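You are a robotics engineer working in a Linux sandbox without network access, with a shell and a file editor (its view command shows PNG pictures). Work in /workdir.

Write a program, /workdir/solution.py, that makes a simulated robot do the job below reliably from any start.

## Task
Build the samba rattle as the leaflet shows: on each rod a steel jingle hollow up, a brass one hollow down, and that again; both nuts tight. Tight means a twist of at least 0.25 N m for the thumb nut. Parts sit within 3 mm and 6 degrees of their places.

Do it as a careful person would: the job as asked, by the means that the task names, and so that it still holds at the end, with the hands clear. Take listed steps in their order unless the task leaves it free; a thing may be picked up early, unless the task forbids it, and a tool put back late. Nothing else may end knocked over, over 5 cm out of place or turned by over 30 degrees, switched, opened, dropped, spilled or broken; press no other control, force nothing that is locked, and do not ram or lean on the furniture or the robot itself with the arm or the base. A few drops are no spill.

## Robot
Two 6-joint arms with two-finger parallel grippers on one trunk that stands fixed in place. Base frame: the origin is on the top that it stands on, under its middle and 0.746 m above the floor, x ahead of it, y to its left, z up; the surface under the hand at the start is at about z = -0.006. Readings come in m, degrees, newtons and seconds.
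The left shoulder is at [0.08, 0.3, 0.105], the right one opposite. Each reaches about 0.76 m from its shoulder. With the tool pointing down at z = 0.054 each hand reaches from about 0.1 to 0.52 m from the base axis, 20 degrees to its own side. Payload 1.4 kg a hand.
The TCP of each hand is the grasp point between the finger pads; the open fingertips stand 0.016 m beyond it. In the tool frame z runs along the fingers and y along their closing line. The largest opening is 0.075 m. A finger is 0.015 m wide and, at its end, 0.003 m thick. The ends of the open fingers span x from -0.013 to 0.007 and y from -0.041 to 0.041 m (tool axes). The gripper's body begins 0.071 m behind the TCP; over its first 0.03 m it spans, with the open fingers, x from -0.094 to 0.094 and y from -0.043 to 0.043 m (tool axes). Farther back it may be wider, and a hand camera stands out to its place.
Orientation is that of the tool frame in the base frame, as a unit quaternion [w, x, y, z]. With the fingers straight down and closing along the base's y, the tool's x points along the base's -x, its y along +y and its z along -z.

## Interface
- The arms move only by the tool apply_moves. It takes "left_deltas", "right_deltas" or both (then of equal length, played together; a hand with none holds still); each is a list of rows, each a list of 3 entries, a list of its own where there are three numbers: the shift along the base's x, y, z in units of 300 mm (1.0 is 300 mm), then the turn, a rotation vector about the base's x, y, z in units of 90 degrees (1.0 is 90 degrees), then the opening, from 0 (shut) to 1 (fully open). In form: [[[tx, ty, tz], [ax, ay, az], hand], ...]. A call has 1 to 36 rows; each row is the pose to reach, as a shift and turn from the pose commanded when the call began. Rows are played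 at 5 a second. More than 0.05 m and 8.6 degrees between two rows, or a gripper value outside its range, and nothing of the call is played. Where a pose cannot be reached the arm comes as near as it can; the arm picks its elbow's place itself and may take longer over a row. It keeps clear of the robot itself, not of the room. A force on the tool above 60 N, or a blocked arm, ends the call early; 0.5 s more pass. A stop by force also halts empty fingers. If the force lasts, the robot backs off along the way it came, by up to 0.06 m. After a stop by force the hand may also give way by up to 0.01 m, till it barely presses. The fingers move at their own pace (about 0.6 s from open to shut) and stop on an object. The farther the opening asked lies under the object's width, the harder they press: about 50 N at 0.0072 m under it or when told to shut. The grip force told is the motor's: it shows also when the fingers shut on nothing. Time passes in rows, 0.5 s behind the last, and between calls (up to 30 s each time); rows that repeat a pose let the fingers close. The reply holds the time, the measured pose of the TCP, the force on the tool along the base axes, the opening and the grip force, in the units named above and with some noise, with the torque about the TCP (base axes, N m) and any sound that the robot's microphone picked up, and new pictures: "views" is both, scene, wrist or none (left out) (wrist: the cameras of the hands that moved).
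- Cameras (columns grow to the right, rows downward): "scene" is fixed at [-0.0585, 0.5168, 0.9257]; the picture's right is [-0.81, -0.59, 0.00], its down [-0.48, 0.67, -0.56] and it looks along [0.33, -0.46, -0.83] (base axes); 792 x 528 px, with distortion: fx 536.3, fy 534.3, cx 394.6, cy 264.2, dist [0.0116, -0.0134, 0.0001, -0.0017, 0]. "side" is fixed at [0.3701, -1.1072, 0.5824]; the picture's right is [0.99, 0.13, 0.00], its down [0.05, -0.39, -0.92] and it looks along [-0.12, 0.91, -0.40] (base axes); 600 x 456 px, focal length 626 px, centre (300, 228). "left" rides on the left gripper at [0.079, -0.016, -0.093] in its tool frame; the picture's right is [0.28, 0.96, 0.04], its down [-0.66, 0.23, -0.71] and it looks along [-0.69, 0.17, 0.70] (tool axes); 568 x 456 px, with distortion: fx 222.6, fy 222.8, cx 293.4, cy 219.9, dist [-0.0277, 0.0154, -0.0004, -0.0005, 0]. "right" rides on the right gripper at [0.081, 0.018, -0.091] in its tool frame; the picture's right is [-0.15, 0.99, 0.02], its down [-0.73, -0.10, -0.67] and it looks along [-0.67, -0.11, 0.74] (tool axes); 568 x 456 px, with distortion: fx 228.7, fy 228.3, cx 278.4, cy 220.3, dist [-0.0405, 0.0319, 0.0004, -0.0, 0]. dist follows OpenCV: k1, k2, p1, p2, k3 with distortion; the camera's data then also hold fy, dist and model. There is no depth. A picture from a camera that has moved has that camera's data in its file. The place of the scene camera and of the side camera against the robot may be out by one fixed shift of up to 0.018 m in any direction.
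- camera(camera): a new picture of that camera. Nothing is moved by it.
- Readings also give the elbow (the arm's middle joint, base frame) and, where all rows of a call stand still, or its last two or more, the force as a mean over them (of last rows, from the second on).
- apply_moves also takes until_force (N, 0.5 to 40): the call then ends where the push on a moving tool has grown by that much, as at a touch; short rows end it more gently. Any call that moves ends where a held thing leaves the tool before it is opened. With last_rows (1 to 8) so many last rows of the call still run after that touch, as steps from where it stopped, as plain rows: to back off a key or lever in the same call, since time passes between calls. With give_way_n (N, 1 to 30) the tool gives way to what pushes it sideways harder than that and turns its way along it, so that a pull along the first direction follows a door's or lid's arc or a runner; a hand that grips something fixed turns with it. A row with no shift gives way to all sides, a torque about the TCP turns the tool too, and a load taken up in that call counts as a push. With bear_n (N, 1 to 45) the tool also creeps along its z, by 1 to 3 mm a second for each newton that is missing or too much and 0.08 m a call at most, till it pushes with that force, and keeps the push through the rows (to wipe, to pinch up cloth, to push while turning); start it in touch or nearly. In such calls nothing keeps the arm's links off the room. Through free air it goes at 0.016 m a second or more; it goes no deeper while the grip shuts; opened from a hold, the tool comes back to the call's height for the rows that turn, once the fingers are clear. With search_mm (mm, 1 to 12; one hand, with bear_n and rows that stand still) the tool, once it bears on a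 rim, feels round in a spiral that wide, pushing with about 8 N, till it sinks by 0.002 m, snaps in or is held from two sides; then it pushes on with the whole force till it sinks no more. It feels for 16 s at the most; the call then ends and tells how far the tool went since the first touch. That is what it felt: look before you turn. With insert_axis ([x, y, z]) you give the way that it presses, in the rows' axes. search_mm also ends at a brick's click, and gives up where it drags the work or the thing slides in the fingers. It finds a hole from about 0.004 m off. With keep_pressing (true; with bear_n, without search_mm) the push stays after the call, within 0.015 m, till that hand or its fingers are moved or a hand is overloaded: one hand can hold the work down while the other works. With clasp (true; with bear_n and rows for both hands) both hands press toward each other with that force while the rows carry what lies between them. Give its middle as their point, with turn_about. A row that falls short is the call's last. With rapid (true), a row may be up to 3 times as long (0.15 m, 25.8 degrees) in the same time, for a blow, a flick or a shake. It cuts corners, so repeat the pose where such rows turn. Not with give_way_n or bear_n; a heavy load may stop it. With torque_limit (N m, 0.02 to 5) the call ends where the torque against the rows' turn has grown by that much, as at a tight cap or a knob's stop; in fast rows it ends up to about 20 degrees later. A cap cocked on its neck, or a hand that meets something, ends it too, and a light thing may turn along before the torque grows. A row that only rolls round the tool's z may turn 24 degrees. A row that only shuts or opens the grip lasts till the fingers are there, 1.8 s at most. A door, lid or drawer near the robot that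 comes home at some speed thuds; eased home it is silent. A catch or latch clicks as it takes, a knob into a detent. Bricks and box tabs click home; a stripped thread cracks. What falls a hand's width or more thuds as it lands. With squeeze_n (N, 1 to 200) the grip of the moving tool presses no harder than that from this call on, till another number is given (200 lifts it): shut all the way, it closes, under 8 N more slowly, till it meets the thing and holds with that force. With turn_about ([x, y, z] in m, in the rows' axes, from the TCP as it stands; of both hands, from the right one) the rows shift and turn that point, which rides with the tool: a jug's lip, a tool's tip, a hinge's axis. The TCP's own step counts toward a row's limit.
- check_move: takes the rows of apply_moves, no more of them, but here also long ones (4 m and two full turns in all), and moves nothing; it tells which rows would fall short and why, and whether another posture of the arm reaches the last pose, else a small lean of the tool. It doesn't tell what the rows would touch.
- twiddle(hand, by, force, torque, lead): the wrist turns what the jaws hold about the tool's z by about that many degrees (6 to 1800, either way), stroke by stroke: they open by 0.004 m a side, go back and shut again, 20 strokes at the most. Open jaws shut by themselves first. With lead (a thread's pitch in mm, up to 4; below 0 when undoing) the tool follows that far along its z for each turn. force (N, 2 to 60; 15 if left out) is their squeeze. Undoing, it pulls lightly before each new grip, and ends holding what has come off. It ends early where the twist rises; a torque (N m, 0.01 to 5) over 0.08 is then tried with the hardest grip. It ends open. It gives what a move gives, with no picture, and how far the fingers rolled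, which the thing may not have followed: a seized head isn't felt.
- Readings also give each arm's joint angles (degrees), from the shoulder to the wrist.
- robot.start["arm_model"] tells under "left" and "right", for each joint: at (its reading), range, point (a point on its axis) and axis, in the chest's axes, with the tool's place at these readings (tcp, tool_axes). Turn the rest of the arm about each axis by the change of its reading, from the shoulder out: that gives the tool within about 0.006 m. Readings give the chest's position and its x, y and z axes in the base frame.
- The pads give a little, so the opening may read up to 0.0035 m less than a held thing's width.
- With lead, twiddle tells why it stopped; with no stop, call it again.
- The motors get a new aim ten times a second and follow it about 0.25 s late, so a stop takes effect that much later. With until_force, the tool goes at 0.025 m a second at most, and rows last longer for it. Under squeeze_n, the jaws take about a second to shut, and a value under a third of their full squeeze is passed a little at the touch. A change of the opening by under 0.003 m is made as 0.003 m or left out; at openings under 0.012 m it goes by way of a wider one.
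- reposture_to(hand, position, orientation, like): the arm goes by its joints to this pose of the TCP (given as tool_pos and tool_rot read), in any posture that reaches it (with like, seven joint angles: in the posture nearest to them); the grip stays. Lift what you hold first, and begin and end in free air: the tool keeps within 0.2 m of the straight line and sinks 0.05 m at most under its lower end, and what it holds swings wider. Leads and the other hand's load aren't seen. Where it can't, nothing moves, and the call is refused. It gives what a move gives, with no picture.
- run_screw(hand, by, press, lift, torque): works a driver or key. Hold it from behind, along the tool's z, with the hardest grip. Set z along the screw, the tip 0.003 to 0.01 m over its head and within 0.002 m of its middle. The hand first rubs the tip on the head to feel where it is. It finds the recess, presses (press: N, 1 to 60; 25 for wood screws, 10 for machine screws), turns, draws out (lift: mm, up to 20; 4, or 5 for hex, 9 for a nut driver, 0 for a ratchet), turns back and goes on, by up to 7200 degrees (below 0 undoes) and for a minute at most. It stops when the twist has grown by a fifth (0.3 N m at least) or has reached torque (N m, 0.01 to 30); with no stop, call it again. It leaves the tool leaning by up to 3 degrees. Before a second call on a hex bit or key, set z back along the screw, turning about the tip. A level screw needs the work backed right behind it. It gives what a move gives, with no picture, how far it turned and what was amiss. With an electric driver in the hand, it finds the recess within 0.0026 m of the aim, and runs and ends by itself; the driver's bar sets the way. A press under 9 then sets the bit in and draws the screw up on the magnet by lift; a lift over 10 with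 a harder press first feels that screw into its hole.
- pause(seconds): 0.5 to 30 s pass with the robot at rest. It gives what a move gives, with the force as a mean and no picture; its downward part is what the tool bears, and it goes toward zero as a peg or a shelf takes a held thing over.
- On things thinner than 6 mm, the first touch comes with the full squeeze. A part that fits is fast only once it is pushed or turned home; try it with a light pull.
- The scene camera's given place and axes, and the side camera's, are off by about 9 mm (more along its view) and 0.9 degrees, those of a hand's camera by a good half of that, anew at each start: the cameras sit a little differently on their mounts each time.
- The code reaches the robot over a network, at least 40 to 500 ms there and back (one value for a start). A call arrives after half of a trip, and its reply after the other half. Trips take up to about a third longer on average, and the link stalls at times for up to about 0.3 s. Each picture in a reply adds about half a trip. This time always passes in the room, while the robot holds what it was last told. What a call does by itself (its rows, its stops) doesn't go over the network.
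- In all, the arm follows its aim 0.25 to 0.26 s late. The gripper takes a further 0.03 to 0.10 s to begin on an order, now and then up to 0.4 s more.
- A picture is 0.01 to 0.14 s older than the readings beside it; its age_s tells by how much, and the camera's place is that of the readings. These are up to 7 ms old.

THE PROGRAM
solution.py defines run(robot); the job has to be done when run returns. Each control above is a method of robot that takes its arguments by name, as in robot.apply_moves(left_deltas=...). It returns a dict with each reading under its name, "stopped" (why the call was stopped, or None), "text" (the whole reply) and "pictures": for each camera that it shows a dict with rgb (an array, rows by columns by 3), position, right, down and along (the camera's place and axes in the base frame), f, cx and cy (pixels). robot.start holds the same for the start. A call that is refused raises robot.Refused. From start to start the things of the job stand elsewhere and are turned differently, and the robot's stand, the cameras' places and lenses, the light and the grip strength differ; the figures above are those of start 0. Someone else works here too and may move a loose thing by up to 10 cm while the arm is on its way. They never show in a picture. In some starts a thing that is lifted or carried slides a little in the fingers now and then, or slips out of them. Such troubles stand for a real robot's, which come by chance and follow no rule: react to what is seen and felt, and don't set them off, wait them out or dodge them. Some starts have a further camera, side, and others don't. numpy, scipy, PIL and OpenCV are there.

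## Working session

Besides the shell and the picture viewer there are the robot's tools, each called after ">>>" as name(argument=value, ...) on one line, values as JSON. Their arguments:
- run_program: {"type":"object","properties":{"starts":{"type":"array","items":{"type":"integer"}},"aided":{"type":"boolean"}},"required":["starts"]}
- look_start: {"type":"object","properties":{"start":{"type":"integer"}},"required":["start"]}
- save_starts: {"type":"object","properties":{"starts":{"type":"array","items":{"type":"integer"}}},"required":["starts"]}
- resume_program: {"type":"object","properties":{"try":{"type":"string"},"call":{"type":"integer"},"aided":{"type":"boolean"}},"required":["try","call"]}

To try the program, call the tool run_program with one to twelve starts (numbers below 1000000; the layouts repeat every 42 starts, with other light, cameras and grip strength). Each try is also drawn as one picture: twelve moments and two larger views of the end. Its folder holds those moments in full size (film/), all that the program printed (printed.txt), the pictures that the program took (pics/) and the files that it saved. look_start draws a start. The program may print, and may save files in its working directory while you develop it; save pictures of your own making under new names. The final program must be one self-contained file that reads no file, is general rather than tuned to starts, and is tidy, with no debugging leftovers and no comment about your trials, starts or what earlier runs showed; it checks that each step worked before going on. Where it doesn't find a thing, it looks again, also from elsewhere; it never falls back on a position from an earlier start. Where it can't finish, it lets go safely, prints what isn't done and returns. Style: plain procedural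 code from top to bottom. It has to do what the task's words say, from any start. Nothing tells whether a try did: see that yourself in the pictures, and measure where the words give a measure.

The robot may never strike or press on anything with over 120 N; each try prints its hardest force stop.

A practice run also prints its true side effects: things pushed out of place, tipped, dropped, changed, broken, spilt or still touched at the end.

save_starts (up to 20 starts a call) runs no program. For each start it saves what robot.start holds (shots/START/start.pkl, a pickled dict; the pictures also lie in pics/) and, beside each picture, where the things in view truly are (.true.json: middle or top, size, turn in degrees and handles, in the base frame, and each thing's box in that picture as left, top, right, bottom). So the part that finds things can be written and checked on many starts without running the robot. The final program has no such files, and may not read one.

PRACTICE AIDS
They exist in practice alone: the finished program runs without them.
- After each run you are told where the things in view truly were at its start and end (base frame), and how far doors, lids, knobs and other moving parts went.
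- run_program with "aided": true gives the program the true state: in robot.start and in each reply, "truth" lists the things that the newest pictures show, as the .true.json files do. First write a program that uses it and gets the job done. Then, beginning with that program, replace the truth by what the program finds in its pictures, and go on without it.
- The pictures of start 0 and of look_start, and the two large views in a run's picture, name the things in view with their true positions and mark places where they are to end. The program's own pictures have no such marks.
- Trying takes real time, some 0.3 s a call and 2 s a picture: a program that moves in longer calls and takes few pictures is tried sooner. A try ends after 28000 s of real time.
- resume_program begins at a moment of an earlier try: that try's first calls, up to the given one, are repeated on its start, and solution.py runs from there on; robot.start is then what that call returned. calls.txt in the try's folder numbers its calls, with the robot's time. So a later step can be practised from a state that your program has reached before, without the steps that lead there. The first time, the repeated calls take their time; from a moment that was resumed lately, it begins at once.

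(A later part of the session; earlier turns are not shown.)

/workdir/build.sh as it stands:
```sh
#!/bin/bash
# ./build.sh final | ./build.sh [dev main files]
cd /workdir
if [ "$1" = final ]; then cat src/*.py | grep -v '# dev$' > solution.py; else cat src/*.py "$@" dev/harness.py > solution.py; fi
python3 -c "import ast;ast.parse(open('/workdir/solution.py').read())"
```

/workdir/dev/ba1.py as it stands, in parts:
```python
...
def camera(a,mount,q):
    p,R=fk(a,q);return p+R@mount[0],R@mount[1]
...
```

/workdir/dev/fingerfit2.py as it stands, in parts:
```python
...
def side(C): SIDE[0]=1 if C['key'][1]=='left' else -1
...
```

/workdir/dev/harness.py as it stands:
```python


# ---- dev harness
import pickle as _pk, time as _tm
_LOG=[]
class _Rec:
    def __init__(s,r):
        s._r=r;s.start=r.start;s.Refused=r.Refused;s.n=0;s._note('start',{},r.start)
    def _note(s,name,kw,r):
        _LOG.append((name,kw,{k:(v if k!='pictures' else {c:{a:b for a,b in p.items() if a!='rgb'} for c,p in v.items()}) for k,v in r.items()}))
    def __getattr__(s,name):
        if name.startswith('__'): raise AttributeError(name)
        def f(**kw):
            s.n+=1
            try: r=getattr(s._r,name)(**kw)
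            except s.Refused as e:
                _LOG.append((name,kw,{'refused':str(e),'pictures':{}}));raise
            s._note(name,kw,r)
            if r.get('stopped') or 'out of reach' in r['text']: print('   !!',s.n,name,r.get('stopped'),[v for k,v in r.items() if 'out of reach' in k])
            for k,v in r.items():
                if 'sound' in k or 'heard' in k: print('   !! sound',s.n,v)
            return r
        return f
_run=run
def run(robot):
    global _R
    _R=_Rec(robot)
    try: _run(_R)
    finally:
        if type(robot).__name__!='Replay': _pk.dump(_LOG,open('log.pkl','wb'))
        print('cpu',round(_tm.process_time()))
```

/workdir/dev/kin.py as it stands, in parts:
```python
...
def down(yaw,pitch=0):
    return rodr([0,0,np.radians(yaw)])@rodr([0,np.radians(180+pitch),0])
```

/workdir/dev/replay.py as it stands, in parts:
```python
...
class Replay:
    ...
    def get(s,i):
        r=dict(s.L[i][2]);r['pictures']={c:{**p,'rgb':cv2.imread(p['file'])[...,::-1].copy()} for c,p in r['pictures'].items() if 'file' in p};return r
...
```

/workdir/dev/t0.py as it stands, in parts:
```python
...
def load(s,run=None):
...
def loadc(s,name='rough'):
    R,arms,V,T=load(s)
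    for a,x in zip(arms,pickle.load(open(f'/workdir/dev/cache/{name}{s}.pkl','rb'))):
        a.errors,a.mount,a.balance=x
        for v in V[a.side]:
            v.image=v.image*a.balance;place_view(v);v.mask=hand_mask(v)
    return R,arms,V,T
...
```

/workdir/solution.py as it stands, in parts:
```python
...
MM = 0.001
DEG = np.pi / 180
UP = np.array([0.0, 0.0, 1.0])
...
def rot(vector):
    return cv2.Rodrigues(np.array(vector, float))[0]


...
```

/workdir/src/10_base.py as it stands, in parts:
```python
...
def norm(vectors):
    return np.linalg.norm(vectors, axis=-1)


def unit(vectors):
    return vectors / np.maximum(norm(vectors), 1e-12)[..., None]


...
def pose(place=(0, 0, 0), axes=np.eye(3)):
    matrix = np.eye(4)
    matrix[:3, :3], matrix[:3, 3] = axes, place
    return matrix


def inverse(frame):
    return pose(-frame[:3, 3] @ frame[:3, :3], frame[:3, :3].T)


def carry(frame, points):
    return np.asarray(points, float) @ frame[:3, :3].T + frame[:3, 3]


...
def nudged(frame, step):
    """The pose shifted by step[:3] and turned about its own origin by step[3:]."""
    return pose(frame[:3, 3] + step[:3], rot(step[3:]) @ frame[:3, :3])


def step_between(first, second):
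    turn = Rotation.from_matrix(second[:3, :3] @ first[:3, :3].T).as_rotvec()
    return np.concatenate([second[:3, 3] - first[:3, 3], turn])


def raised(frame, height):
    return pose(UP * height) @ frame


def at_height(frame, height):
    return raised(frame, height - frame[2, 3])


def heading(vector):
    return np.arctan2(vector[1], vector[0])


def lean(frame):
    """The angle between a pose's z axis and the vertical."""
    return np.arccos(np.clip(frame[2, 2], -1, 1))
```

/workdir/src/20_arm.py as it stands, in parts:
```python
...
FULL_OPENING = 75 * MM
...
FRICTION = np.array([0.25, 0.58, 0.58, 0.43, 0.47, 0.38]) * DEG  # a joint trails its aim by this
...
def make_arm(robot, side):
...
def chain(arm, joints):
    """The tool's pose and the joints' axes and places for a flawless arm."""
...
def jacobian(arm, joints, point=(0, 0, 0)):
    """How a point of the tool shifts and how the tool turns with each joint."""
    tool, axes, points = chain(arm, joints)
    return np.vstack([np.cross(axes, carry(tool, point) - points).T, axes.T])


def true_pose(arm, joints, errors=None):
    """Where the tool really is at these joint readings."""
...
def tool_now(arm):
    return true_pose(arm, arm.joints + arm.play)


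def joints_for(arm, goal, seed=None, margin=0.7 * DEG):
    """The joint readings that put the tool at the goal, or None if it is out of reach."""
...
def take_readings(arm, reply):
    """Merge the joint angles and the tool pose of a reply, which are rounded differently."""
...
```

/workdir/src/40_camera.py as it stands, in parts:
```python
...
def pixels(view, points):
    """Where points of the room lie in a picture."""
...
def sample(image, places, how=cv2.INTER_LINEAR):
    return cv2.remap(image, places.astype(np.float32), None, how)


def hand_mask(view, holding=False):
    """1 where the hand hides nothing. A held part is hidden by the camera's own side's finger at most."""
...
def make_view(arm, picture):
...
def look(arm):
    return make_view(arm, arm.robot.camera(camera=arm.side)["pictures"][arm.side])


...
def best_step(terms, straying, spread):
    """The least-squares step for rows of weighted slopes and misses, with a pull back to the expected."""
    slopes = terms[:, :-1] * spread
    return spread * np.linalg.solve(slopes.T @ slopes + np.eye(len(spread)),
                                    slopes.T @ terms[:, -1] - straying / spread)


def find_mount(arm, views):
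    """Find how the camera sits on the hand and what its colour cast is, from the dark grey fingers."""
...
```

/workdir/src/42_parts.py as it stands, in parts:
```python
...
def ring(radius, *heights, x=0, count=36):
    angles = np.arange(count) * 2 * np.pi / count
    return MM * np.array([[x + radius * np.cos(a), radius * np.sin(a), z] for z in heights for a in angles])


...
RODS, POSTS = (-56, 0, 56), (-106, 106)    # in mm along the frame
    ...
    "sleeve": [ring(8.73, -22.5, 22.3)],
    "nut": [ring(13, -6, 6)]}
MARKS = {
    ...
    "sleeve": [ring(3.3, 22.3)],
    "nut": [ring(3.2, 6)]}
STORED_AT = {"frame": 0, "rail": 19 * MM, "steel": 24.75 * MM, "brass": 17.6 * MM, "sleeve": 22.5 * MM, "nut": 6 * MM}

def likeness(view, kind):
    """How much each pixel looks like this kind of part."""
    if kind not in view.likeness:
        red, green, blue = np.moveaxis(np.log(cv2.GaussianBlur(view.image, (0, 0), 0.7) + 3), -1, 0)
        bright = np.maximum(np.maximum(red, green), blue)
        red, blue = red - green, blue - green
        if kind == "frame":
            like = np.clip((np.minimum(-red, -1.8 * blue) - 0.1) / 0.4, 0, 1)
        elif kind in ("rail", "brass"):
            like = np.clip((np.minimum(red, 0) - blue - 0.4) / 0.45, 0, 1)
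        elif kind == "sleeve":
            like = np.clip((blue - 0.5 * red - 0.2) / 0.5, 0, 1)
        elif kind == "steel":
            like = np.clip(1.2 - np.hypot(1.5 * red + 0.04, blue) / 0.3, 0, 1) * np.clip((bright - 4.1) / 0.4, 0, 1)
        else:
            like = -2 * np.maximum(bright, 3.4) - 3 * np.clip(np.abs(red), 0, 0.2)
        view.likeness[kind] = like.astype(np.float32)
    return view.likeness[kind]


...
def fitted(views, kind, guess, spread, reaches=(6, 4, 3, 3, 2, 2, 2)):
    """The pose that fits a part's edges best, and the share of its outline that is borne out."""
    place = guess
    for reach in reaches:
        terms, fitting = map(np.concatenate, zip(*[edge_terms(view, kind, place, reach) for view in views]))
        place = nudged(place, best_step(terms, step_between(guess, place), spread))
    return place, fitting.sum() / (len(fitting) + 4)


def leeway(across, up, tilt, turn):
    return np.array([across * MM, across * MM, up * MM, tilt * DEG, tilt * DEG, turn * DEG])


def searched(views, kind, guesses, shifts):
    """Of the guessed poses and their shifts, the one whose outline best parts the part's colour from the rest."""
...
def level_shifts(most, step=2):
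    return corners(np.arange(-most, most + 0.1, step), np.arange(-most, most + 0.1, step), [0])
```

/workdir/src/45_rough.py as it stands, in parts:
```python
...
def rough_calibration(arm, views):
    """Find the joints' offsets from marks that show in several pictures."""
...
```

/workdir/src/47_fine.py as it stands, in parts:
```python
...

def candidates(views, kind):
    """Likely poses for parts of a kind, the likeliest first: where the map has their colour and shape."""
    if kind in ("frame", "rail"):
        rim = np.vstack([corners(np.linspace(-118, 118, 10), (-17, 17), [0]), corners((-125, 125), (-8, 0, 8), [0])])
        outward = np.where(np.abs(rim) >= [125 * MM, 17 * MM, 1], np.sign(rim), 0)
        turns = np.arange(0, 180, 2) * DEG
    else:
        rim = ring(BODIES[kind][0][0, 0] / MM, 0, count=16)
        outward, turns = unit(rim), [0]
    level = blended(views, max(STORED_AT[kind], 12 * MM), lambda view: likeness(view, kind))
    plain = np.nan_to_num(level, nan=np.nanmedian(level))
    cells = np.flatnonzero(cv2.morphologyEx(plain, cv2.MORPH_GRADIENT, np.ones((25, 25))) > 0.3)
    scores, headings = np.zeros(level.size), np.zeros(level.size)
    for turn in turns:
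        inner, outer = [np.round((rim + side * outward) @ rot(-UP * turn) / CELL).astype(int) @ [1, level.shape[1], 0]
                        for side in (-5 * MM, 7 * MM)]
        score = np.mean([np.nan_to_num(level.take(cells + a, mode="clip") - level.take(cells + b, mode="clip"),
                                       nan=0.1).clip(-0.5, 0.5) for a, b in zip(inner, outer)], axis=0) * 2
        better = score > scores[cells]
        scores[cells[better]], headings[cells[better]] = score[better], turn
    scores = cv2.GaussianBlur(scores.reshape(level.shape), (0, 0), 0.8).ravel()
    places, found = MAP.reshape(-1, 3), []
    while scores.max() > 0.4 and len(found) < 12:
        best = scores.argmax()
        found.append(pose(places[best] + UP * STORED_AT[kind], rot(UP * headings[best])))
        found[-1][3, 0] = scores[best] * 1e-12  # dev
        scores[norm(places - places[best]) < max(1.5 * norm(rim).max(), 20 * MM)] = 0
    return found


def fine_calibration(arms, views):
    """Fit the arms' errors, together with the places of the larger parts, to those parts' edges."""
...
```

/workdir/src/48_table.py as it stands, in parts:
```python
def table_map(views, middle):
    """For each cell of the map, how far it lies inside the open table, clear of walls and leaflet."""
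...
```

View /tmp/a.png

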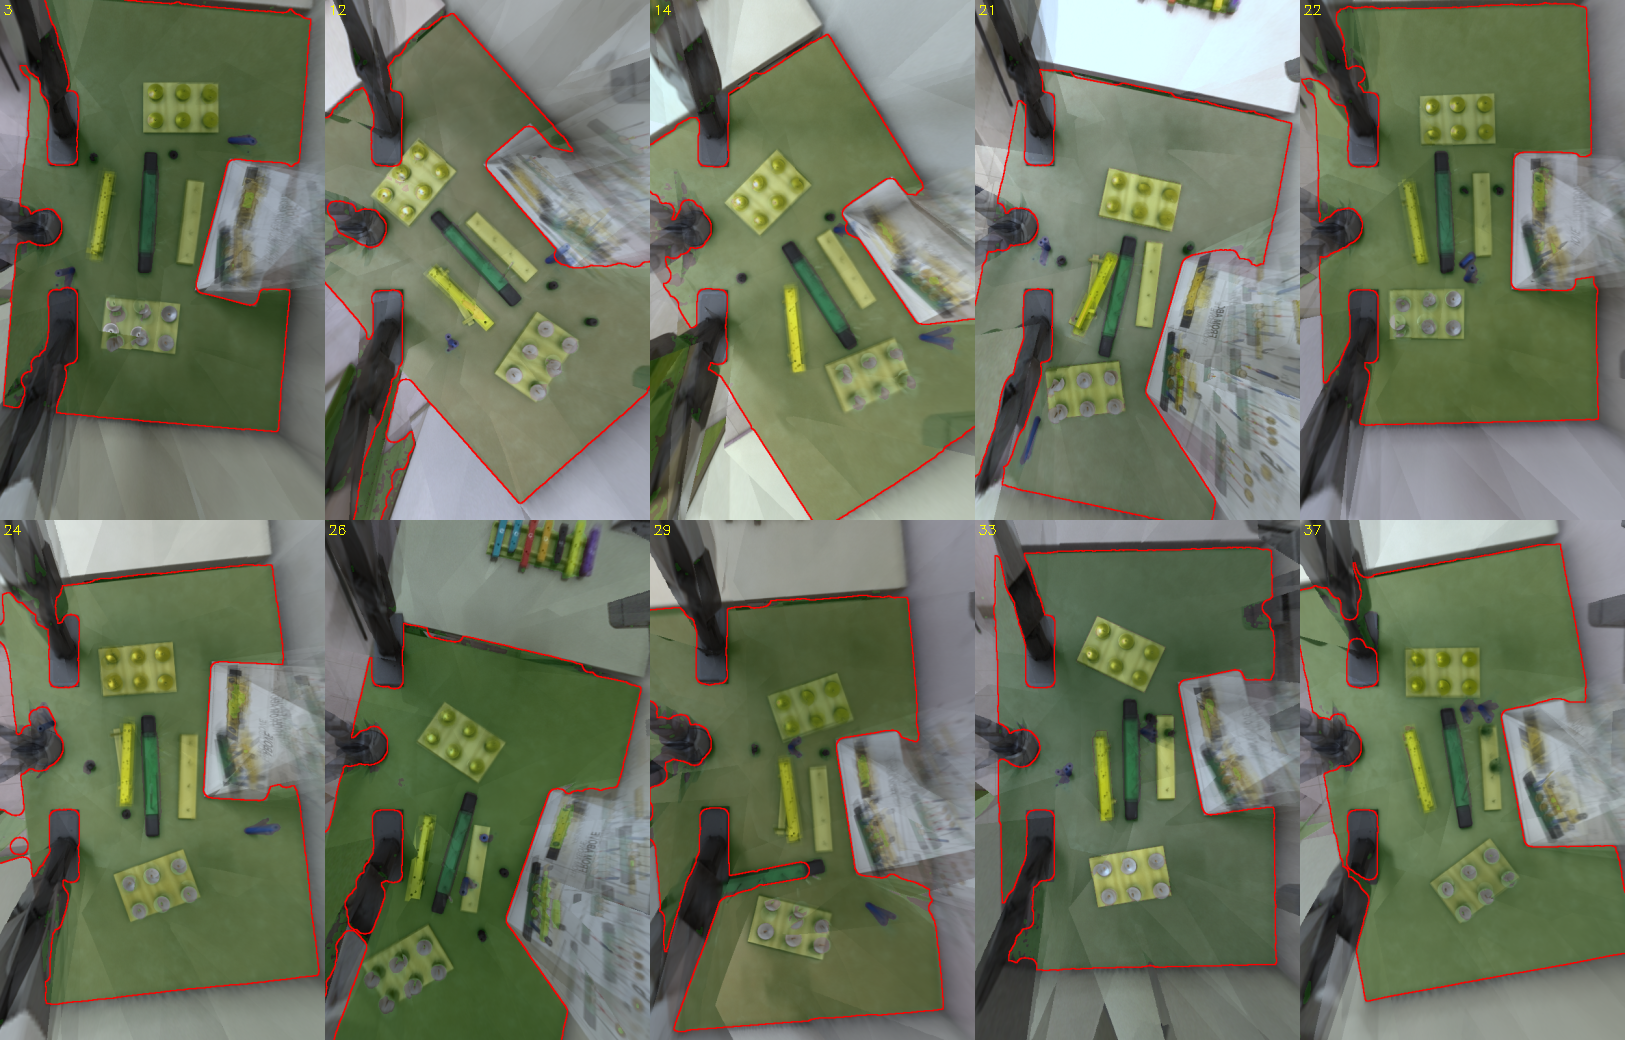

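```bash
cd /workdir && python3 - <<'E'
p='/workdir/src/42_parts.py';s=open(p).read()
s=s.replace('"nut": [ring(13, -6, 6)]','"nut": [ring(12.6, -7.6, 7.6)]').replace('"nut": [ring(3.2, 6)]','"nut": [ring(2.9, 7.6)]').replace('"nut": 6 * MM','"nut": 7.6 * MM').replace('np.maximum(bright, 3.4)','np.maximum(bright, 3.0)')
s=s.replace('''        place = nudged(place, best_step(terms, step_between(guess, place), spread))
''','''        terms[:, :6] = terms[:, :6] @ axes
        place = nudged(place, axes @ best_step(terms, step_between(guess, place) @ axes, spread))
''').replace('''    place = guess
''','''    place, axes = guess, np.kron(np.eye(2), guess[:3, :3])
''').replace('''borne out."""''','''borne out.

    The spread tells how far off the guess may be, along and about the part's own axes.
    """''')
open(p,'w').write(s)
E
cat > src/30_move.py <<'E'


# ---------------------------------------------------------------- moving

def rows_for(arm, path):
    start = chain(arm, arm.aim)[0]
    steps = [step_between(start, chain(arm, joints)[0]) for joints in path]
    return [[(step[:3] / 0.3).tolist(), (step[3:] / (np.pi / 2)).tolist(), float(arm.grip / FULL_OPENING)]
            for step in steps]


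def filled_in(arm, waypoints, stride):
    """A joint path from the present aim through the waypoints, in steps that fit a row."""
    path = [arm.aim]
    for goal in waypoints:
        start = path[-1]
        speeds = np.array([jacobian(arm, joints) @ (goal - start) for joints in np.linspace(start, goal, 3)])
        count = int(max(norm(speeds[:, :3]).max() / stride, norm(speeds[:, 3:]).max() / (8 * DEG))) + 1
        path.extend(np.linspace(start, goal, count + 1)[1:])
    return path[1:]


def follow(arm, waypoints, stride=35 * MM, **options):
    """Send the arm's aim through these joint angles. False if it was stopped or fell short."""
    path = filled_in(arm, np.clip(waypoints, arm.limits[:, 0] + 0.4 * DEG, arm.limits[:, 1] - 0.4 * DEG), stride)
    for first in range(0, len(path), 20):
        part = path[first:first + 20]
        reply = arm.robot.apply_moves(**{arm.side + "_deltas": rows_for(arm, part)}, **options)
        take_readings(arm, reply)
        if reply["stopped"] or "out of reach" in reply["text"]:
            arm.aim = arm.joints
            return False
        arm.aim = part[-1]
    return True


def lead(change):
    """How far the aim must run ahead for the joints to make this change against their friction."""
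    return FRICTION * np.clip(change / (0.15 * DEG), -1, 1)


def straight(arm, goal, stride=12 * MM, **options):
    """Move the tool along a straight line, as far as that is within reach."""
    start, path = tool_now(arm), [arm.joints]
    step = step_between(start, goal)
    count = int(max(norm(step[:3]) / (15 * MM), norm(step[3:]) / (7 * DEG))) + 1
    for share in np.linspace(0, 1, count + 1)[1:]:
        joints = joints_for(arm, nudged(start, step * share), path[-1], margin=0)
        if joints is None:
            break
        path.append(joints)
    leads = [lead((b - a) * count) for a, b in zip(path, path[1:])] or [0]
    aims = [joints + ahead for joints, ahead in zip(path, leads[:1] + leads)]
    return follow(arm, aims + aims[-1:], stride, **options) and len(path) > count


def nudge(arm, change):
    """Change some joints a little, while friction keeps the others exactly still."""
    aim = arm.joints + change + FRICTION * np.sign(change)
    return follow(arm, [aim, aim], 4 * MM)


def bring(arm, point, target, tolerance):
    """Bring a point of the tool over a target, and about to its height."""
    for _ in range(8):
        miss = target - carry(tool_now(arm), point)
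        if norm(miss[:2]) < tolerance and abs(miss[2]) < 1.2 * MM:
            return True
        if norm(miss[:2]) > 2.5 * MM or abs(miss[2]) > 5 * MM:
            straight(arm, pose(miss) @ tool_now(arm))
        else:
            levers = jacobian(arm, arm.joints, point)[:3] * [0, 1, 0, 1, 1, 0]
            change = np.linalg.pinv(levers) @ miss
            needed = np.abs(change) * norm(levers.T) > [0, 0.8 * MM, 0, 0.6 * tolerance, 0.6 * tolerance, 0]
            before = arm.joints  # dev
            nudge(arm, change * needed)
            note("nudge", change * needed / DEG, (arm.joints - before) / DEG)  # dev
    return False


def set_grip(arm, opening, **options):
    arm.grip = float(np.clip(opening, 0, FULL_OPENING))
    return follow(arm, [arm.joints] * 3, **options)
E
cat > src/50_find.py <<'E'


# ---------------------------------------------------------------- finding things

SURVEY = DEG * np.array([
    [0, 0, 88, 85, 90, 0], [-20, -12, 104, 76, 90, 20], [-20, -10, 98, 85, 80, 110], [45, -5, 92, 85, 80, 95],
    [45, 12, 78, 84, 100, 30], [55, -12, 100, 78, 90, -5], [70, 0, 88, 85, 80, -50], [55, 0, 88, 85, 105, -110],
    [15, 0, 88, 85, 105, -115], [-10, -5, 92, 85, 78, -85], [25, 5, 80, 82, 90, -25], [0, 5, 82, 85, 100, 50],
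    [0, -24, 110, 85, 90, 0]])
FOLDED = DEG * np.array([-20, -12, 100, 85, 90, 0])


def best_views(views, place, count=5):
    """The nearest views that show this place."""
    around = carry(pose(place[:3, 3]), ring(16, 0, count=6))[None]
    showing = [view for view in views if sample(view.mask, pixels(view, around)).all()]
    return sorted(showing, key=lambda view: norm(view.camera[:3, 3] - place[:3, 3]))[:count]


def inside_table(shop, points):
    return sample(shop.table, ((np.atleast_2d(points) - MAP[0, 0])[None, :, :2] / CELL).clip(0, [540, 940]))[0]


def resting_poses(kind, place):
    poses = [place]
    if kind in ("sleeve", "nut"):
        poses.append(raised(place, 8 * MM))
    if kind == "sleeve":
        poses += [at_height(place, 8.7 * MM) @ pose(axes=rot(UP * turn * DEG) @ rot([0, np.pi / 2, 0]))
                  for turn in range(0, 180, 15)]
    return poses


def play_of(kind, place):
    """How far a resting part may be from where it is guessed."""
    if lean(place) > 45 * DEG:
        return np.array([1.5 * MM, 3 * MM, 3 * MM, 8 * DEG, 0.5 * DEG, 0.1 * DEG])
    return leeway(3, 1.5, 2 if kind in ("steel", "brass") else 0.2, 2)


def find(shop, views, kind, count):
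    """The poses of up to so many parts of a kind that stand on the table."""
    found = []
    for place in candidates(views, kind, shop.table > -25 * MM):
        near = best_views(views, place, 8 if kind in ("frame", "rail") else 5)
        if near and all(norm(place[:2, 3] - other[:2, 3]) > 18 * MM for _, other in found):
            guess = searched(near, kind, resting_poses(kind, place), level_shifts(24 if kind == "sleeve" else 6))
            place, support = fitted(near, kind, guess, play_of(kind, guess))
            note("find", kind, place[:3, 3] / MM, round(lean(place) / DEG), round(support, 2))  # dev
            found.append((support, place))
    places = []
    for support, place in sorted(found, key=lambda item: -item[0]):
        if support > 0.4 and all(norm(place[:2, 3] - other[:2, 3]) > 18 * MM for other in places):
            places.append(place)
    return places[:count]


def survey(robot):
    """Look over the table with both hands, learn the arms' errors and find all the parts."""
    arms = [make_arm(robot, side) for side in ("left", "right")]
    views = [make_view(arm, robot.start["pictures"][arm.side]) for arm in arms]
    follow(arms[1], [SURVEY[0], FOLDED])
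    for arm in arms:
        for joints in SURVEY:
            follow(arm, [joints, joints])
            views.append(look(arm))
        follow(arm, [FOLDED])
        own = [view for view in views if view.arm is arm]
        find_mount(arm, own)
        rough_calibration(arm, own)
    fine_calibration(arms, views)
    shop = SimpleNamespace(robot=robot, arms=arms, built=[],
                           table=table_map(views, candidates(views, "rail")[0][:3, 3]))
    shop.frame = find(shop, views, "frame", 1)[0]
    shop.loose = [SimpleNamespace(kind=kind, place=place)
                  for kind, count in (("steel", 6), ("brass", 6), ("sleeve", 2), ("rail", 1), ("nut", 2))
                  for place in find(shop, views, kind, count)]
    return shop
E
python3 - <<'E'
p='/workdir/src/47_fine.py';s=open(p).read()
s=s.replace("def candidates(views, kind):","def candidates(views, kind, region=True):")
s=s.replace("np.flatnonzero(cv2.morphologyEx(plain, cv2.MORPH_GRADIENT, np.ones((25, 25))) > 0.3)","np.flatnonzero((cv2.morphologyEx(plain, cv2.MORPH_GRADIENT, np.ones((25, 25))) > 0.3) & region)")
open(p,'w').write(s)
E
cat > src/60_plan.py <<'E'


# ---------------------------------------------------------------- planning

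WIDTH = {"steel": 43.5 * MM, "brass": 43.5 * MM, "sleeve": 17.5 * MM, "rail": 32 * MM, "nut": 25 * MM}
HELD_AT = {"steel": 7 * MM, "brass": 7 * MM, "sleeve": 6 * MM, "rail": 8 * MM, "nut": 11.5 * MM}  # along the fingers
MOUTH = {"steel": -5 * MM, "brass": 3.5 * MM, "sleeve": -22.5 * MM, "rail": -5 * MM, "nut": -7.6 * MM}  # of its hole
ROD_TOP, POST_TOP = 73.5 * MM, 89 * MM
CARRY_HEIGHT = 150 * MM

# The hand as balls: x, y, z and radius. A finger's y is measured outward from its pad.
FINGER_BALLS = MM * np.array([[5, 1.5, 13, 3], [-3, 1.5, 13, 3], [4, 2, 3, 4], [-12, 2, 3, 4], [3, 3, -9, 5],
                              [-20, 3, -9, 5], [1, 6, -22, 7], [-28, 6, -22, 7], [0, 10, -40, 10], [-20, 10, -40, 10],
                              [-42, 10, -42, 10], [0, 16, -60, 11], [-48, 16, -58, 11]])
BODY_BALLS = MM * np.array([[x, y, -78, 14] for x in (-75, -40, -8) for y in (-42, -14, 14, 42)]
                           + [[-44, 0, -120, 36], [15, 0, -115, 12], [45, 0, -115, 12], [88, 0, -103, 26]])
WRIST_BALLS = MM * np.array([[-100, 0, -190, 36]])


def hand_balls(arm, joints, opening):
    fingers = [(FINGER_BALLS + [0, opening / 2, 0, 0]) * [1, side, 1, 1] for side in (1, -1)]
    balls, tool = np.vstack(fingers + [BODY_BALLS]), true_pose(arm, joints)
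    wrist = tool @ inverse(chain(arm, joints)[0]) @ chain(arm, joints * [1, 1, 1, 1, 1, 0])[0]
    return np.vstack([carry(tool, balls[:, :3]), carry(wrist, WRIST_BALLS[:, :3])]), np.r_[balls[:, 3], WRIST_BALLS[:, 3]]


def columns_of(kind, place):
    """A part as upright columns: x, y, top and radius."""
    if kind == "frame":
        local = [(x, 18, 19) for x in range(-168, 169, 14)] + [(x, 74, 2) for x in RODS] + [(x, 89, 3) for x in POSTS]
    elif kind == "rail":
        local = [(x, 5, 17) for x in range(-112, 113, 14)]
    else:
        local = {"sleeve": [(0, z, 9) for z in (-22, 0, 22)], "nut": [(0, 8, 13)]}.get(kind, [(0, 3, 22)])
    x, top, radius = MM * np.array(local).T
    return np.c_[carry(place, np.c_[x, 0 * x, top]), radius]


def obstacles(shop, without=None):
    things = [("frame", shop.frame)] + [(part.kind, shop.frame @ part.place) for part in shop.built if part is not without]
    things += [(part.kind, part.place) for part in shop.loose if part is not without]
    pole = [[0, 0, 60 * MM, 48 * MM], [0, 0, 1, 28 * MM]]
    return np.vstack([columns_of(*thing) for thing in things] + [pole])


def crowding(shop, columns, arm, joints, opening):
    """How badly the hand at these joint angles crowds things, walls and leaflet; over 1 it may touch."""
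    centres, radii = hand_balls(arm, joints, opening)
    beside = norm(centres[:, None, :2] - columns[:, :2]) - columns[:, 3]
    over = centres[:, 2:] - columns[:, 2]
    gaps = np.hypot(beside.clip(0), over.clip(0)) + np.maximum(beside, over).clip(None, 0)
    room = (gaps.min(axis=1) - radii).min()
    ground = (centres[:, 2] - 1.3 * radii).min()
    walls = (inside_table(shop, centres) - radii + 0.1 * centres[:, 2]).min()
    return max(0, 1 - room / (9 * MM)) ** 2 * 2 + max(0, -ground / (2 * MM)) + max(0, 1 - walls / (25 * MM))


def hand_pose(point, depth, bearing, pitch):
    """The tool with a point between its fingers, facing along the bearing and reaching out by the pitch."""
    return pose(point, rot(UP * bearing) @ rot([0, np.pi - pitch, 0])) @ pose([0, 0, -depth])


def overhead(arm, tool, height=CARRY_HEIGHT):
    """Joint angles straight above a tool pose, with the hand reaching out as far as that takes."""
    high = at_height(tool, max(height, tool[2, 3]))
    hinge = unit(np.cross(high[:3, 3] - arm.points[0], UP))
    for pitch in np.arange(0, 45, 4) * DEG:
        joints = joints_for(arm, nudged(high, np.r_[0, 0, 0, hinge * pitch]), margin=1.5 * DEG)
        if joints is not None:
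            return joints
    return None


def best_stance(shop, columns, arm, kind, place, rise, pitch):
    """The cost and the tool pose of the best way to hold a part at a place, and to rise from there."""
    ahead = heading(place[:3, 3] - arm.points[0])
    if kind == "rail":
        turns = [(heading(place[:3, 0]) - ahead + half + np.pi) % (2 * np.pi) - np.pi for half in (0, np.pi)]
    else:
        turns = np.arange(-105, 106, 15) * DEG
    best = np.inf, None
    for turn in sorted(turns, key=abs):
        cost = 0.25 * turn ** 2
        tool = hand_pose(place[:3, 3], HELD_AT[kind], ahead + turn, pitch)
        for height in (rise, 0):
            joints = joints_for(arm, raised(tool, height), margin=3 * DEG) if cost < best[0] else None
            cost += np.inf if joints is None else crowding(shop, columns, arm, joints, WIDTH[kind] + 13 * MM)
        if cost < best[0]:
            best = cost, tool
    return best


def plan_move(shop, part, target, rise):
    """The arm and the two tool poses with which to take a part and to leave it at the target."""
    columns, best = obstacles(shop, without=part), SimpleNamespace(cost=np.inf)
    for pitch, arm in product(np.arange(0, 50, 6) * DEG, shop.arms):
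        cost = (pitch / (30 * DEG)) ** 2
        if cost < best.cost and max(norm(place[:3, 3] - arm.points[0]) for place in (part.place, target)) < 0.72:
            taking, take = best_stance(shop, columns, arm, part.kind, part.place, 40 * MM, pitch)
            if cost + taking < best.cost:
                leaving, leave = best_stance(shop, columns, arm, part.kind, target, rise, pitch)
                if cost + taking + leaving < best.cost:
                    best = SimpleNamespace(cost=cost + taking + leaving, arm=arm, take=take, leave=leave, part=part)
                    best.dbg = round(pitch / DEG), round(taking, 2), round(leaving, 2)  # dev
    return best


def travel(shop, arm, goal):
    """Go to these joint angles well above the table, by the way that has the most room."""
    columns, start = obstacles(shop), arm.joints
    ways = [[goal], [np.r_[start[0], goal[1:]], goal], [np.r_[goal[0], start[1:]], goal],
            [np.r_[start[0], FOLDED[1:5], start[5]], np.r_[goal[0], FOLDED[1:5], goal[5]], goal]]
    costs = [0.1 * len(way) + max(crowding(shop, columns, arm, joints, arm.grip)
                                  + max(0, CARRY_HEIGHT - 10 * MM - true_pose(arm, joints)[2, 3]) / (10 * MM)
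                                  for joints in filled_in(arm, way, 40 * MM)) for way in ways]
    way = ways[np.argmin(costs)]
    return follow(arm, way[:-1] + [goal + lead(goal - start)] * 2)
E
cat >> dev/t0.py <<'E'
def note(*a): pass
E
cat > /tmp/t.py <<'E'
exec(open('/workdir/dev/t0.py').read())
for s in map(int,sys.argv[1:]):
    R,arms,V,T=loadc(s,'fine');t=time.time();views=V['left']+V['right']
    shop = SimpleNamespace(robot=R, arms=arms, built=[],table=table_map(views, candidates(views, "rail")[0][:3, 3]))
    shop.frame = find(shop, views, "frame", 1)[0]
    shop.loose = [SimpleNamespace(kind=kind, place=place) for kind, count in (("steel", 6), ("brass", 6), ("sleeve", 2), ("rail", 1), ("nut", 2)) for place in find(shop, views, kind, count)]
    print(s,len(shop.loose),round(time.time()-t));t=time.time()
    o={}
    for p in shop.loose:
        k=p.kind
        xs=POSTS if k in('sleeve','nut') else [0]
        z,rise=dict(steel=(45,42),brass=(45,38),sleeve=(75,44),rail=(70,31),nut=(90,13))[k]
        b=min([plan_move(shop,p,shop.frame@pose([x*MM,0,z*MM]),rise*MM) for x in xs],key=lambda b:b.cost)
        o.setdefault(k,[]).append(f'{b.arm.side[0]}{b.dbg[0]}/{b.dbg[1]:.1f}/{b.dbg[2]:.1f}' if b.cost<np.inf else 'X')
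    print('  ',' | '.join(k+' '+' '.join(v) for k,v in o.items()),round(time.time()-t))
E
export OMP_NUM_THREADS=1; python3 /tmp/t.py 3 12 14 21 22 > /tmp/o1 2>&1 & python3 /tmp/t.py 24 26 29 33 37 > /tmp/o2 2>&1; wait; cat /tmp/o1 /tmp/o2
```

```text
3 17 15
   steel l6/0.0/0.0 l6/0.1/0.0 l6/0.0/0.0 l6/0.0/0.0 l6/0.0/0.0 l6/0.1/0.0 | brass r0/0.0/0.0 r0/0.0/0.0 r0/0.0/0.0 r6/0.0/0.0 r0/0.0/0.0 r0/0.0/0.0 | sleeve l6/0.1/0.0 r18/0.6/0.0 | rail l6/0.0/0.1 | nut r0/0.0/0.0 r0/0.7/0.0 6
12 17 13
   steel l18/0.0/0.0 l0/0.0/0.0 l6/0.0/0.0 l12/0.0/0.0 l24/0.0/0.0 l6/0.1/0.0 | brass l12/0.0/0.0 r0/0.7/0.6 r12/1.1/0.0 l0/0.0/0.0 l12/0.4/0.0 l0/0.0/0.0 | sleeve l0/0.0/0.0 l36/0.8/0.0 | rail l0/0.3/0.6 | nut l18/0.1/0.0 l36/0.0/0.0 11
14 17 15
   steel l6/0.0/0.0 l0/0.0/0.0 l30/0.0/0.0 l6/0.0/0.0 l18/0.0/0.0 l18/0.0/0.0 | brass l12/0.0/0.0 l18/0.0/0.0 l0/0.0/0.0 l6/0.0/0.0 l0/0.0/0.0 l0/0.0/0.0 | sleeve l42/2.1/0.0 l36/0.7/0.0 | rail l0/0.5/0.4 | nut l0/0.1/0.0 l30/0.1/0.0 10
21 17 14
   steel l0/0.0/0.0 l0/0.0/0.0 l0/0.0/0.0 l0/0.0/0.0 l0/0.0/0.0 l6/1.1/0.0 | brass l12/0.0/0.0 r30/0.0/0.0 l12/0.0/0.0 l18/0.0/0.0 l6/0.0/0.0 l0/0.0/0.0 | sleeve l0/0.5/0.0 l0/2.7/0.0 | rail l0/0.1/0.2 | nut l6/0.1/0.0 r36/1.4/0.0 11
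22 17 13
   steel l6/0.0/0.0 l6/0.0/0.0 l6/0.0/0.0 l6/0.1/0.0 l6/0.4/0.0 l6/0.0/0.0 | brass r0/0.0/0.0 r0/0.0/0.0 r0/0.0/0.0 r0/0.0/0.0 r0/0.0/0.0 r0/0.0/0.0 | sleeve l0/0.0/0.0 l0/1.2/0.0 | rail r0/0.0/0.1 | nut r30/0.2/0.0 r0/0.0/0.0 8
24 17 14
   steel l0/0.0/0.0 l0/0.0/0.0 l0/0.0/0.0 l0/0.0/0.0 l0/0.0/0.0 l0/0.0/0.0 | brass r6/0.0/0.0 r6/0.0/0.0 r6/0.1/0.0 r6/0.0/0.0 r6/0.0/0.0 r6/0.0/0.0 | sleeve l30/0.0/0.0 l0/5.1/0.0 | rail l0/0.1/0.2 | nut l6/0.3/0.0 r0/0.0/0.0 7
26 17 12
   steel l0/0.0/0.0 l0/0.0/0.0 l0/0.0/0.0 l0/0.0/0.0 l0/0.8/0.0 l0/0.0/0.0 | brass l0/0.0/0.0 l0/0.0/0.0 l0/0.0/0.0 l0/0.0/0.0 l0/0.0/0.0 l0/0.0/0.0 | sleeve l0/0.0/0.0 l0/0.0/0.0 | rail l0/1.1/0.5 | nut l24/0.2/0.0 l0/0.0/0.0 1
29 17 13
   steel l0/0.0/3.9 l0/0.0/3.9 l0/0.3/3.9 l6/0.0/3.9 l0/0.0/3.9 l0/0.0/3.9 | brass l30/0.0/3.9 l24/0.0/4.2 l36/0.0/3.8 l12/0.0/4.4 l12/0.0/4.4 l6/0.0/3.9 | sleeve l30/0.0/3.6 l0/0.0/2.9 | rail l6/0.3/4.9 | nut l0/1.9/2.8 l0/0.0/2.8 33
33 17 14
   steel l0/0.0/0.0 l0/0.0/0.0 l0/0.0/0.0 l0/0.0/0.0 l0/0.0/0.0 l0/0.0/0.0 | brass r0/0.1/0.0 r0/0.0/0.0 r0/0.0/0.0 r0/0.0/0.0 r6/0.0/0.0 r0/0.0/0.0 | sleeve r0/0.0/0.0 r0/0.0/0.0 | rail r0/0.0/0.1 | nut r0/4.9/0.0 r0/0.3/0.0 6
37 17 14
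   steel l0/0.0/0.0 l0/0.0/0.0 l0/0.0/0.0 l6/0.0/0.0 l0/0.0/0.0 l0/0.0/0.0 | brass r6/0.0/0.0 r6/0.0/0.0 r6/0.0/0.0 r6/0.0/0.0 r6/0.0/0.0 r6/0.0/0.0 | sleeve r18/0.1/0.0 r6/0.0/0.0 | rail r12/0.0/0.1 | nut r18/0.7/0.0 r0/0.3/0.0 9
```

```bash
cd /workdir && cat > src/70_work.py <<'E'


# ---------------------------------------------------------------- taking and fitting parts

def rise(arm, straight_up=25 * MM):
    straight(arm, raised(tool_now(arm), straight_up))
    path = [overhead(arm, tool_now(arm), height) for height in (90 * MM, 120 * MM, CARRY_HEIGHT)
            if height > tool_now(arm)[2, 3]]
    return follow(arm, [joints + lead(joints - arm.joints) for joints in path if joints is not None] or [arm.joints])


def make_room(shop, arm):
    """Fold the other arm out of the way."""
    other = shop.arms[arm is shop.arms[0]]
    columns = obstacles(shop)
    parked = min([np.r_[swing * DEG, FOLDED[1:]] for swing in range(-60, 0, 10)],
                 key=lambda joints: crowding(shop, columns, other, joints, FULL_OPENING) + 0.1 * joints[0])
    if np.abs(parked - other.joints).max() > 3 * DEG:
        travel(shop, other, parked)


def see_part(arm, part, most):
    """Look at a loose part again and correct its place. False if it is not there."""
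    view = look(arm)
    guess = searched([view], part.kind, [part.place], level_shifts(most, 1))
    place, support = fitted([view], part.kind, guess, play_of(part.kind, guess))
    note("part", step_between(part.place, place) * SHOW, round(support, 2))  # dev
    sketch(view, (part.kind, place))  # dev
    if support > 0.3:
        part.place = place
    return support > 0.3


def see_frame(shop, view, most=0):
    guess = searched([view], "frame", [shop.frame], level_shifts(most, 1))
    place, support = fitted([view], "frame", guess, leeway(2, 0.5, 0.1, 1))
    note("frame", step_between(shop.frame, place) * SHOW, round(support, 2))  # dev
    shop.frame = pose(place[:3, 3] * [1, 1, 0], rot(UP * heading(place[:3, 0])))
    return place


def see_held(view, kind, grasp, most=0):
    """The pose of the held part in the tool frame."""
    view = SimpleNamespace(**{**vars(view), "mask": hand_mask(view, holding=True)})
    shifts = level_shifts(most, 1)[:, [0, 2, 1]] @ view.tool[:3, :3].T
    guess = searched([view], kind, [view.tool @ grasp], shifts)
    place, support = fitted([view], kind, guess, np.array([2 * MM, 0.5 * MM, 2 * MM, 1 * DEG, 3 * DEG, 0.5 * DEG]))
    note("held", step_between(grasp, inverse(view.tool) @ place) * SHOW, round(lean(place) / DEG, 1), round(support, 2))  # dev
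    return inverse(view.tool) @ place


def take(shop, plan):
    """Pick the part up. Gives its pose in the tool frame, or None."""
    arm, part, kind = plan.arm, plan.part, plan.part.kind
    point = np.array([0, 0, HELD_AT[kind]])
    make_room(shop, arm)
    arm.grip = WIDTH[kind] + 30 * MM
    travel(shop, arm, overhead(arm, plan.take))
    hover = joints_for(arm, raised(plan.take, 50 * MM if kind == "sleeve" else 35 * MM), margin=0)
    follow(arm, [overhead(arm, plan.take, 100 * MM)] + [hover + lead(hover - arm.joints)] * 2)
    if not see_part(arm, part, 8):
        return None
    arm.grip = WIDTH[kind] + 13 * MM
    bring(arm, point, np.r_[part.place[:2, 3], carry(tool_now(arm), point)[2]], 1.2 * MM)
    straight(arm, pose(part.place[:3, 3] - carry(plan.take, point)) @ plan.take)
    see_part(arm, part, 2)
    bring(arm, point, part.place[:3, 3], 0.8 * MM)
    set_grip(arm, WIDTH[kind] - 8 * MM)
    tool = tool_now(arm)
    grasp = inverse(tool) @ pose(part.place[:3, 3], rot(UP * (heading(tool[:3, 1]) - np.pi / 2)))
    grasp[1, 3] = 0
    note("gripped", arm.opening / MM, arm.reply[arm.side + "_grip_force"], grasp[:3, 3] / MM)  # dev
    rise(arm)
    return grasp


def fit_on(shop, plan, grasp, x, depth):
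    """Thread the held part on the pin at x, and let it go this far down."""
    arm, kind = plan.arm, plan.part.kind
    tip = np.array([x * MM, 0, ROD_TOP if kind in ("steel", "brass") else POST_TOP])
    travel(shop, arm, overhead(arm, plan.leave))
    view = look(arm)
    frame, grasp = see_frame(shop, view, 4), see_held(view, kind, grasp, 6)
    sketch(view, ("frame", frame), (kind, view.tool @ grasp))  # dev
    mouth = carry(grasp, UP * MOUTH[kind])
    straight(arm, pose(carry(frame, tip) + UP * 7 * MM - carry(plan.leave, mouth)) @ plan.leave)
    for _ in range(5):
        view = look(arm)
        frame, grasp = see_frame(shop, view), see_held(view, kind, grasp)
        sketch(view, ("frame", frame), (kind, view.tool @ grasp))  # dev
        mouth = carry(grasp, UP * MOUTH[kind])
        sinking = jacobian(arm, arm.joints, mouth)[:3, 1]
        target = carry(frame, tip) + sinking / sinking[2] * 4 * MM
        miss = target - carry(view.tool, mouth)
        skew = np.arcsin(np.cross((view.tool @ grasp)[:3, 0], frame[:3, 0])[2]) * np.sign((view.tool @ grasp)[:3, 0] @ frame[:3, 0]) * (kind == "rail")
        note("miss", miss / MM, skew / DEG)  # dev
        if norm(miss[:2]) < 0.6 * MM and abs(skew) < 0.25 * DEG:
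            break
        if abs(skew) > 0.2 * DEG:
            nudge(arm, np.r_[np.zeros(5), skew / jacobian(arm, arm.joints)[5, 5]])
        bring(arm, mouth, target, 0.4 * MM)
    drop = carry(tool_now(arm), mouth)[2] - carry(frame, tip)[2] + 8 * MM
    nudge(arm, np.eye(6)[1] * -drop / sinking[2])
    note("sunk", (carry(frame, tip) - carry(tool_now(arm), mouth)) / MM, arm.reply[arm.side + "_ft_force"])  # dev
    view = look(arm)
    frame, grasp = see_frame(shop, view), see_held(view, kind, grasp, 4)
    sketch(view, ("frame", frame), (kind, view.tool @ grasp))  # dev
    straight(arm, pose(carry(frame, tip) - UP * depth - carry(tool_now(arm), mouth)) @ tool_now(arm), 6 * MM)
    note("down", (carry(frame, tip) - carry(tool_now(arm), mouth)) / MM, arm.reply[arm.side + "_ft_force"])  # dev
    set_grip(arm, WIDTH[kind] + 13 * MM)
    rise(arm, 45 * MM)
    view = look(arm)
    sketch(view, ("frame", see_frame(shop, view, 4)))  # dev


def add_part(shop, kind, pins, depth, seat):
    top = ROD_TOP if kind in ("steel", "brass") else POST_TOP
    part = min((part for part in shop.loose if part.kind == kind), key=lambda part: part.place[0, 3])
    plan, x = min(((plan_move(shop, part, shop.frame @ pose([x * MM, 0, top - depth - MOUTH[kind]]), depth + 8 * MM), x)
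                   for x in pins), key=lambda choice: choice[0].cost)
    note("PLAN", kind, x, plan.arm.side, plan.dbg)  # dev
    grasp = take(shop, plan)
    shop.loose = [other for other in shop.loose if other is not part]
    if grasp is not None:
        fit_on(shop, plan, grasp, x, depth)
        shop.built.append(SimpleNamespace(kind=kind, place=pose([x * MM, 0, seat])))
    return x
E
cat > dev/m_first.py <<'E'
def run(robot):
    shop=survey(robot);checkpoint(shop)
    for kind,seat in(('steel',23),('brass',24)):
        for x in RODS[:2]: add_part(shop,kind,[x],30*MM,seat*MM)
    checkpoint(shop)
    x=add_part(shop,'sleeve',POSTS,40*MM,40.5*MM);add_part(shop,'sleeve',[-x],40*MM,40.5*MM)
    checkpoint(shop)
    add_part(shop,'rail',[0],22*MM,68*MM)
    checkpoint(shop)
E
cat >> dev/harness.py <<'E'
SHOW=np.repeat([1e3,1/DEG],3)
np.set_printoptions(precision=2,suppress=True,linewidth=200)
def note(*a): print(_R.n,*a)
def sketch(view,*things):
    _LOG[-1][2]['sketch']=(view.arm.side,view.camera,view.tool,view.opening,view.joints,things)
def checkpoint(shop):
    for a in shop.arms: a.robot=None
    shop.robot=None;rep=[a.reply for a in shop.arms]
    for a in shop.arms: a.reply={k:v for k,v in a.reply.items() if k!='pictures'}
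    _pk.dump(shop,open(f'shop{_R.n}.pkl','wb'));print('checkpoint',_R.n)
    for a in shop.arms: a.robot=_R
    shop.robot=_R
def restore(robot):
    import zlib,base64
    shop=_pk.loads(zlib.decompress(base64.b64decode(_STATE)));shop.robot=robot;shop.table=shop.table.astype(np.float32)*0.004
    for a in shop.arms: a.robot=robot
    return shop
E
cat > dev/state.py <<'E'
import sys,pickle,zlib,base64,numpy as np
s=pickle.load(open(sys.argv[1],'rb'));s.table=(s.table/0.004).round().clip(-30,30).astype(np.int8)
open('/tmp/state.py','w').write('\n_STATE=%r\n'%base64.b64encode(zlib.compress(pickle.dumps(s),9)))
E
./build.sh dev/m_first.py
```

```text
(no output)
```

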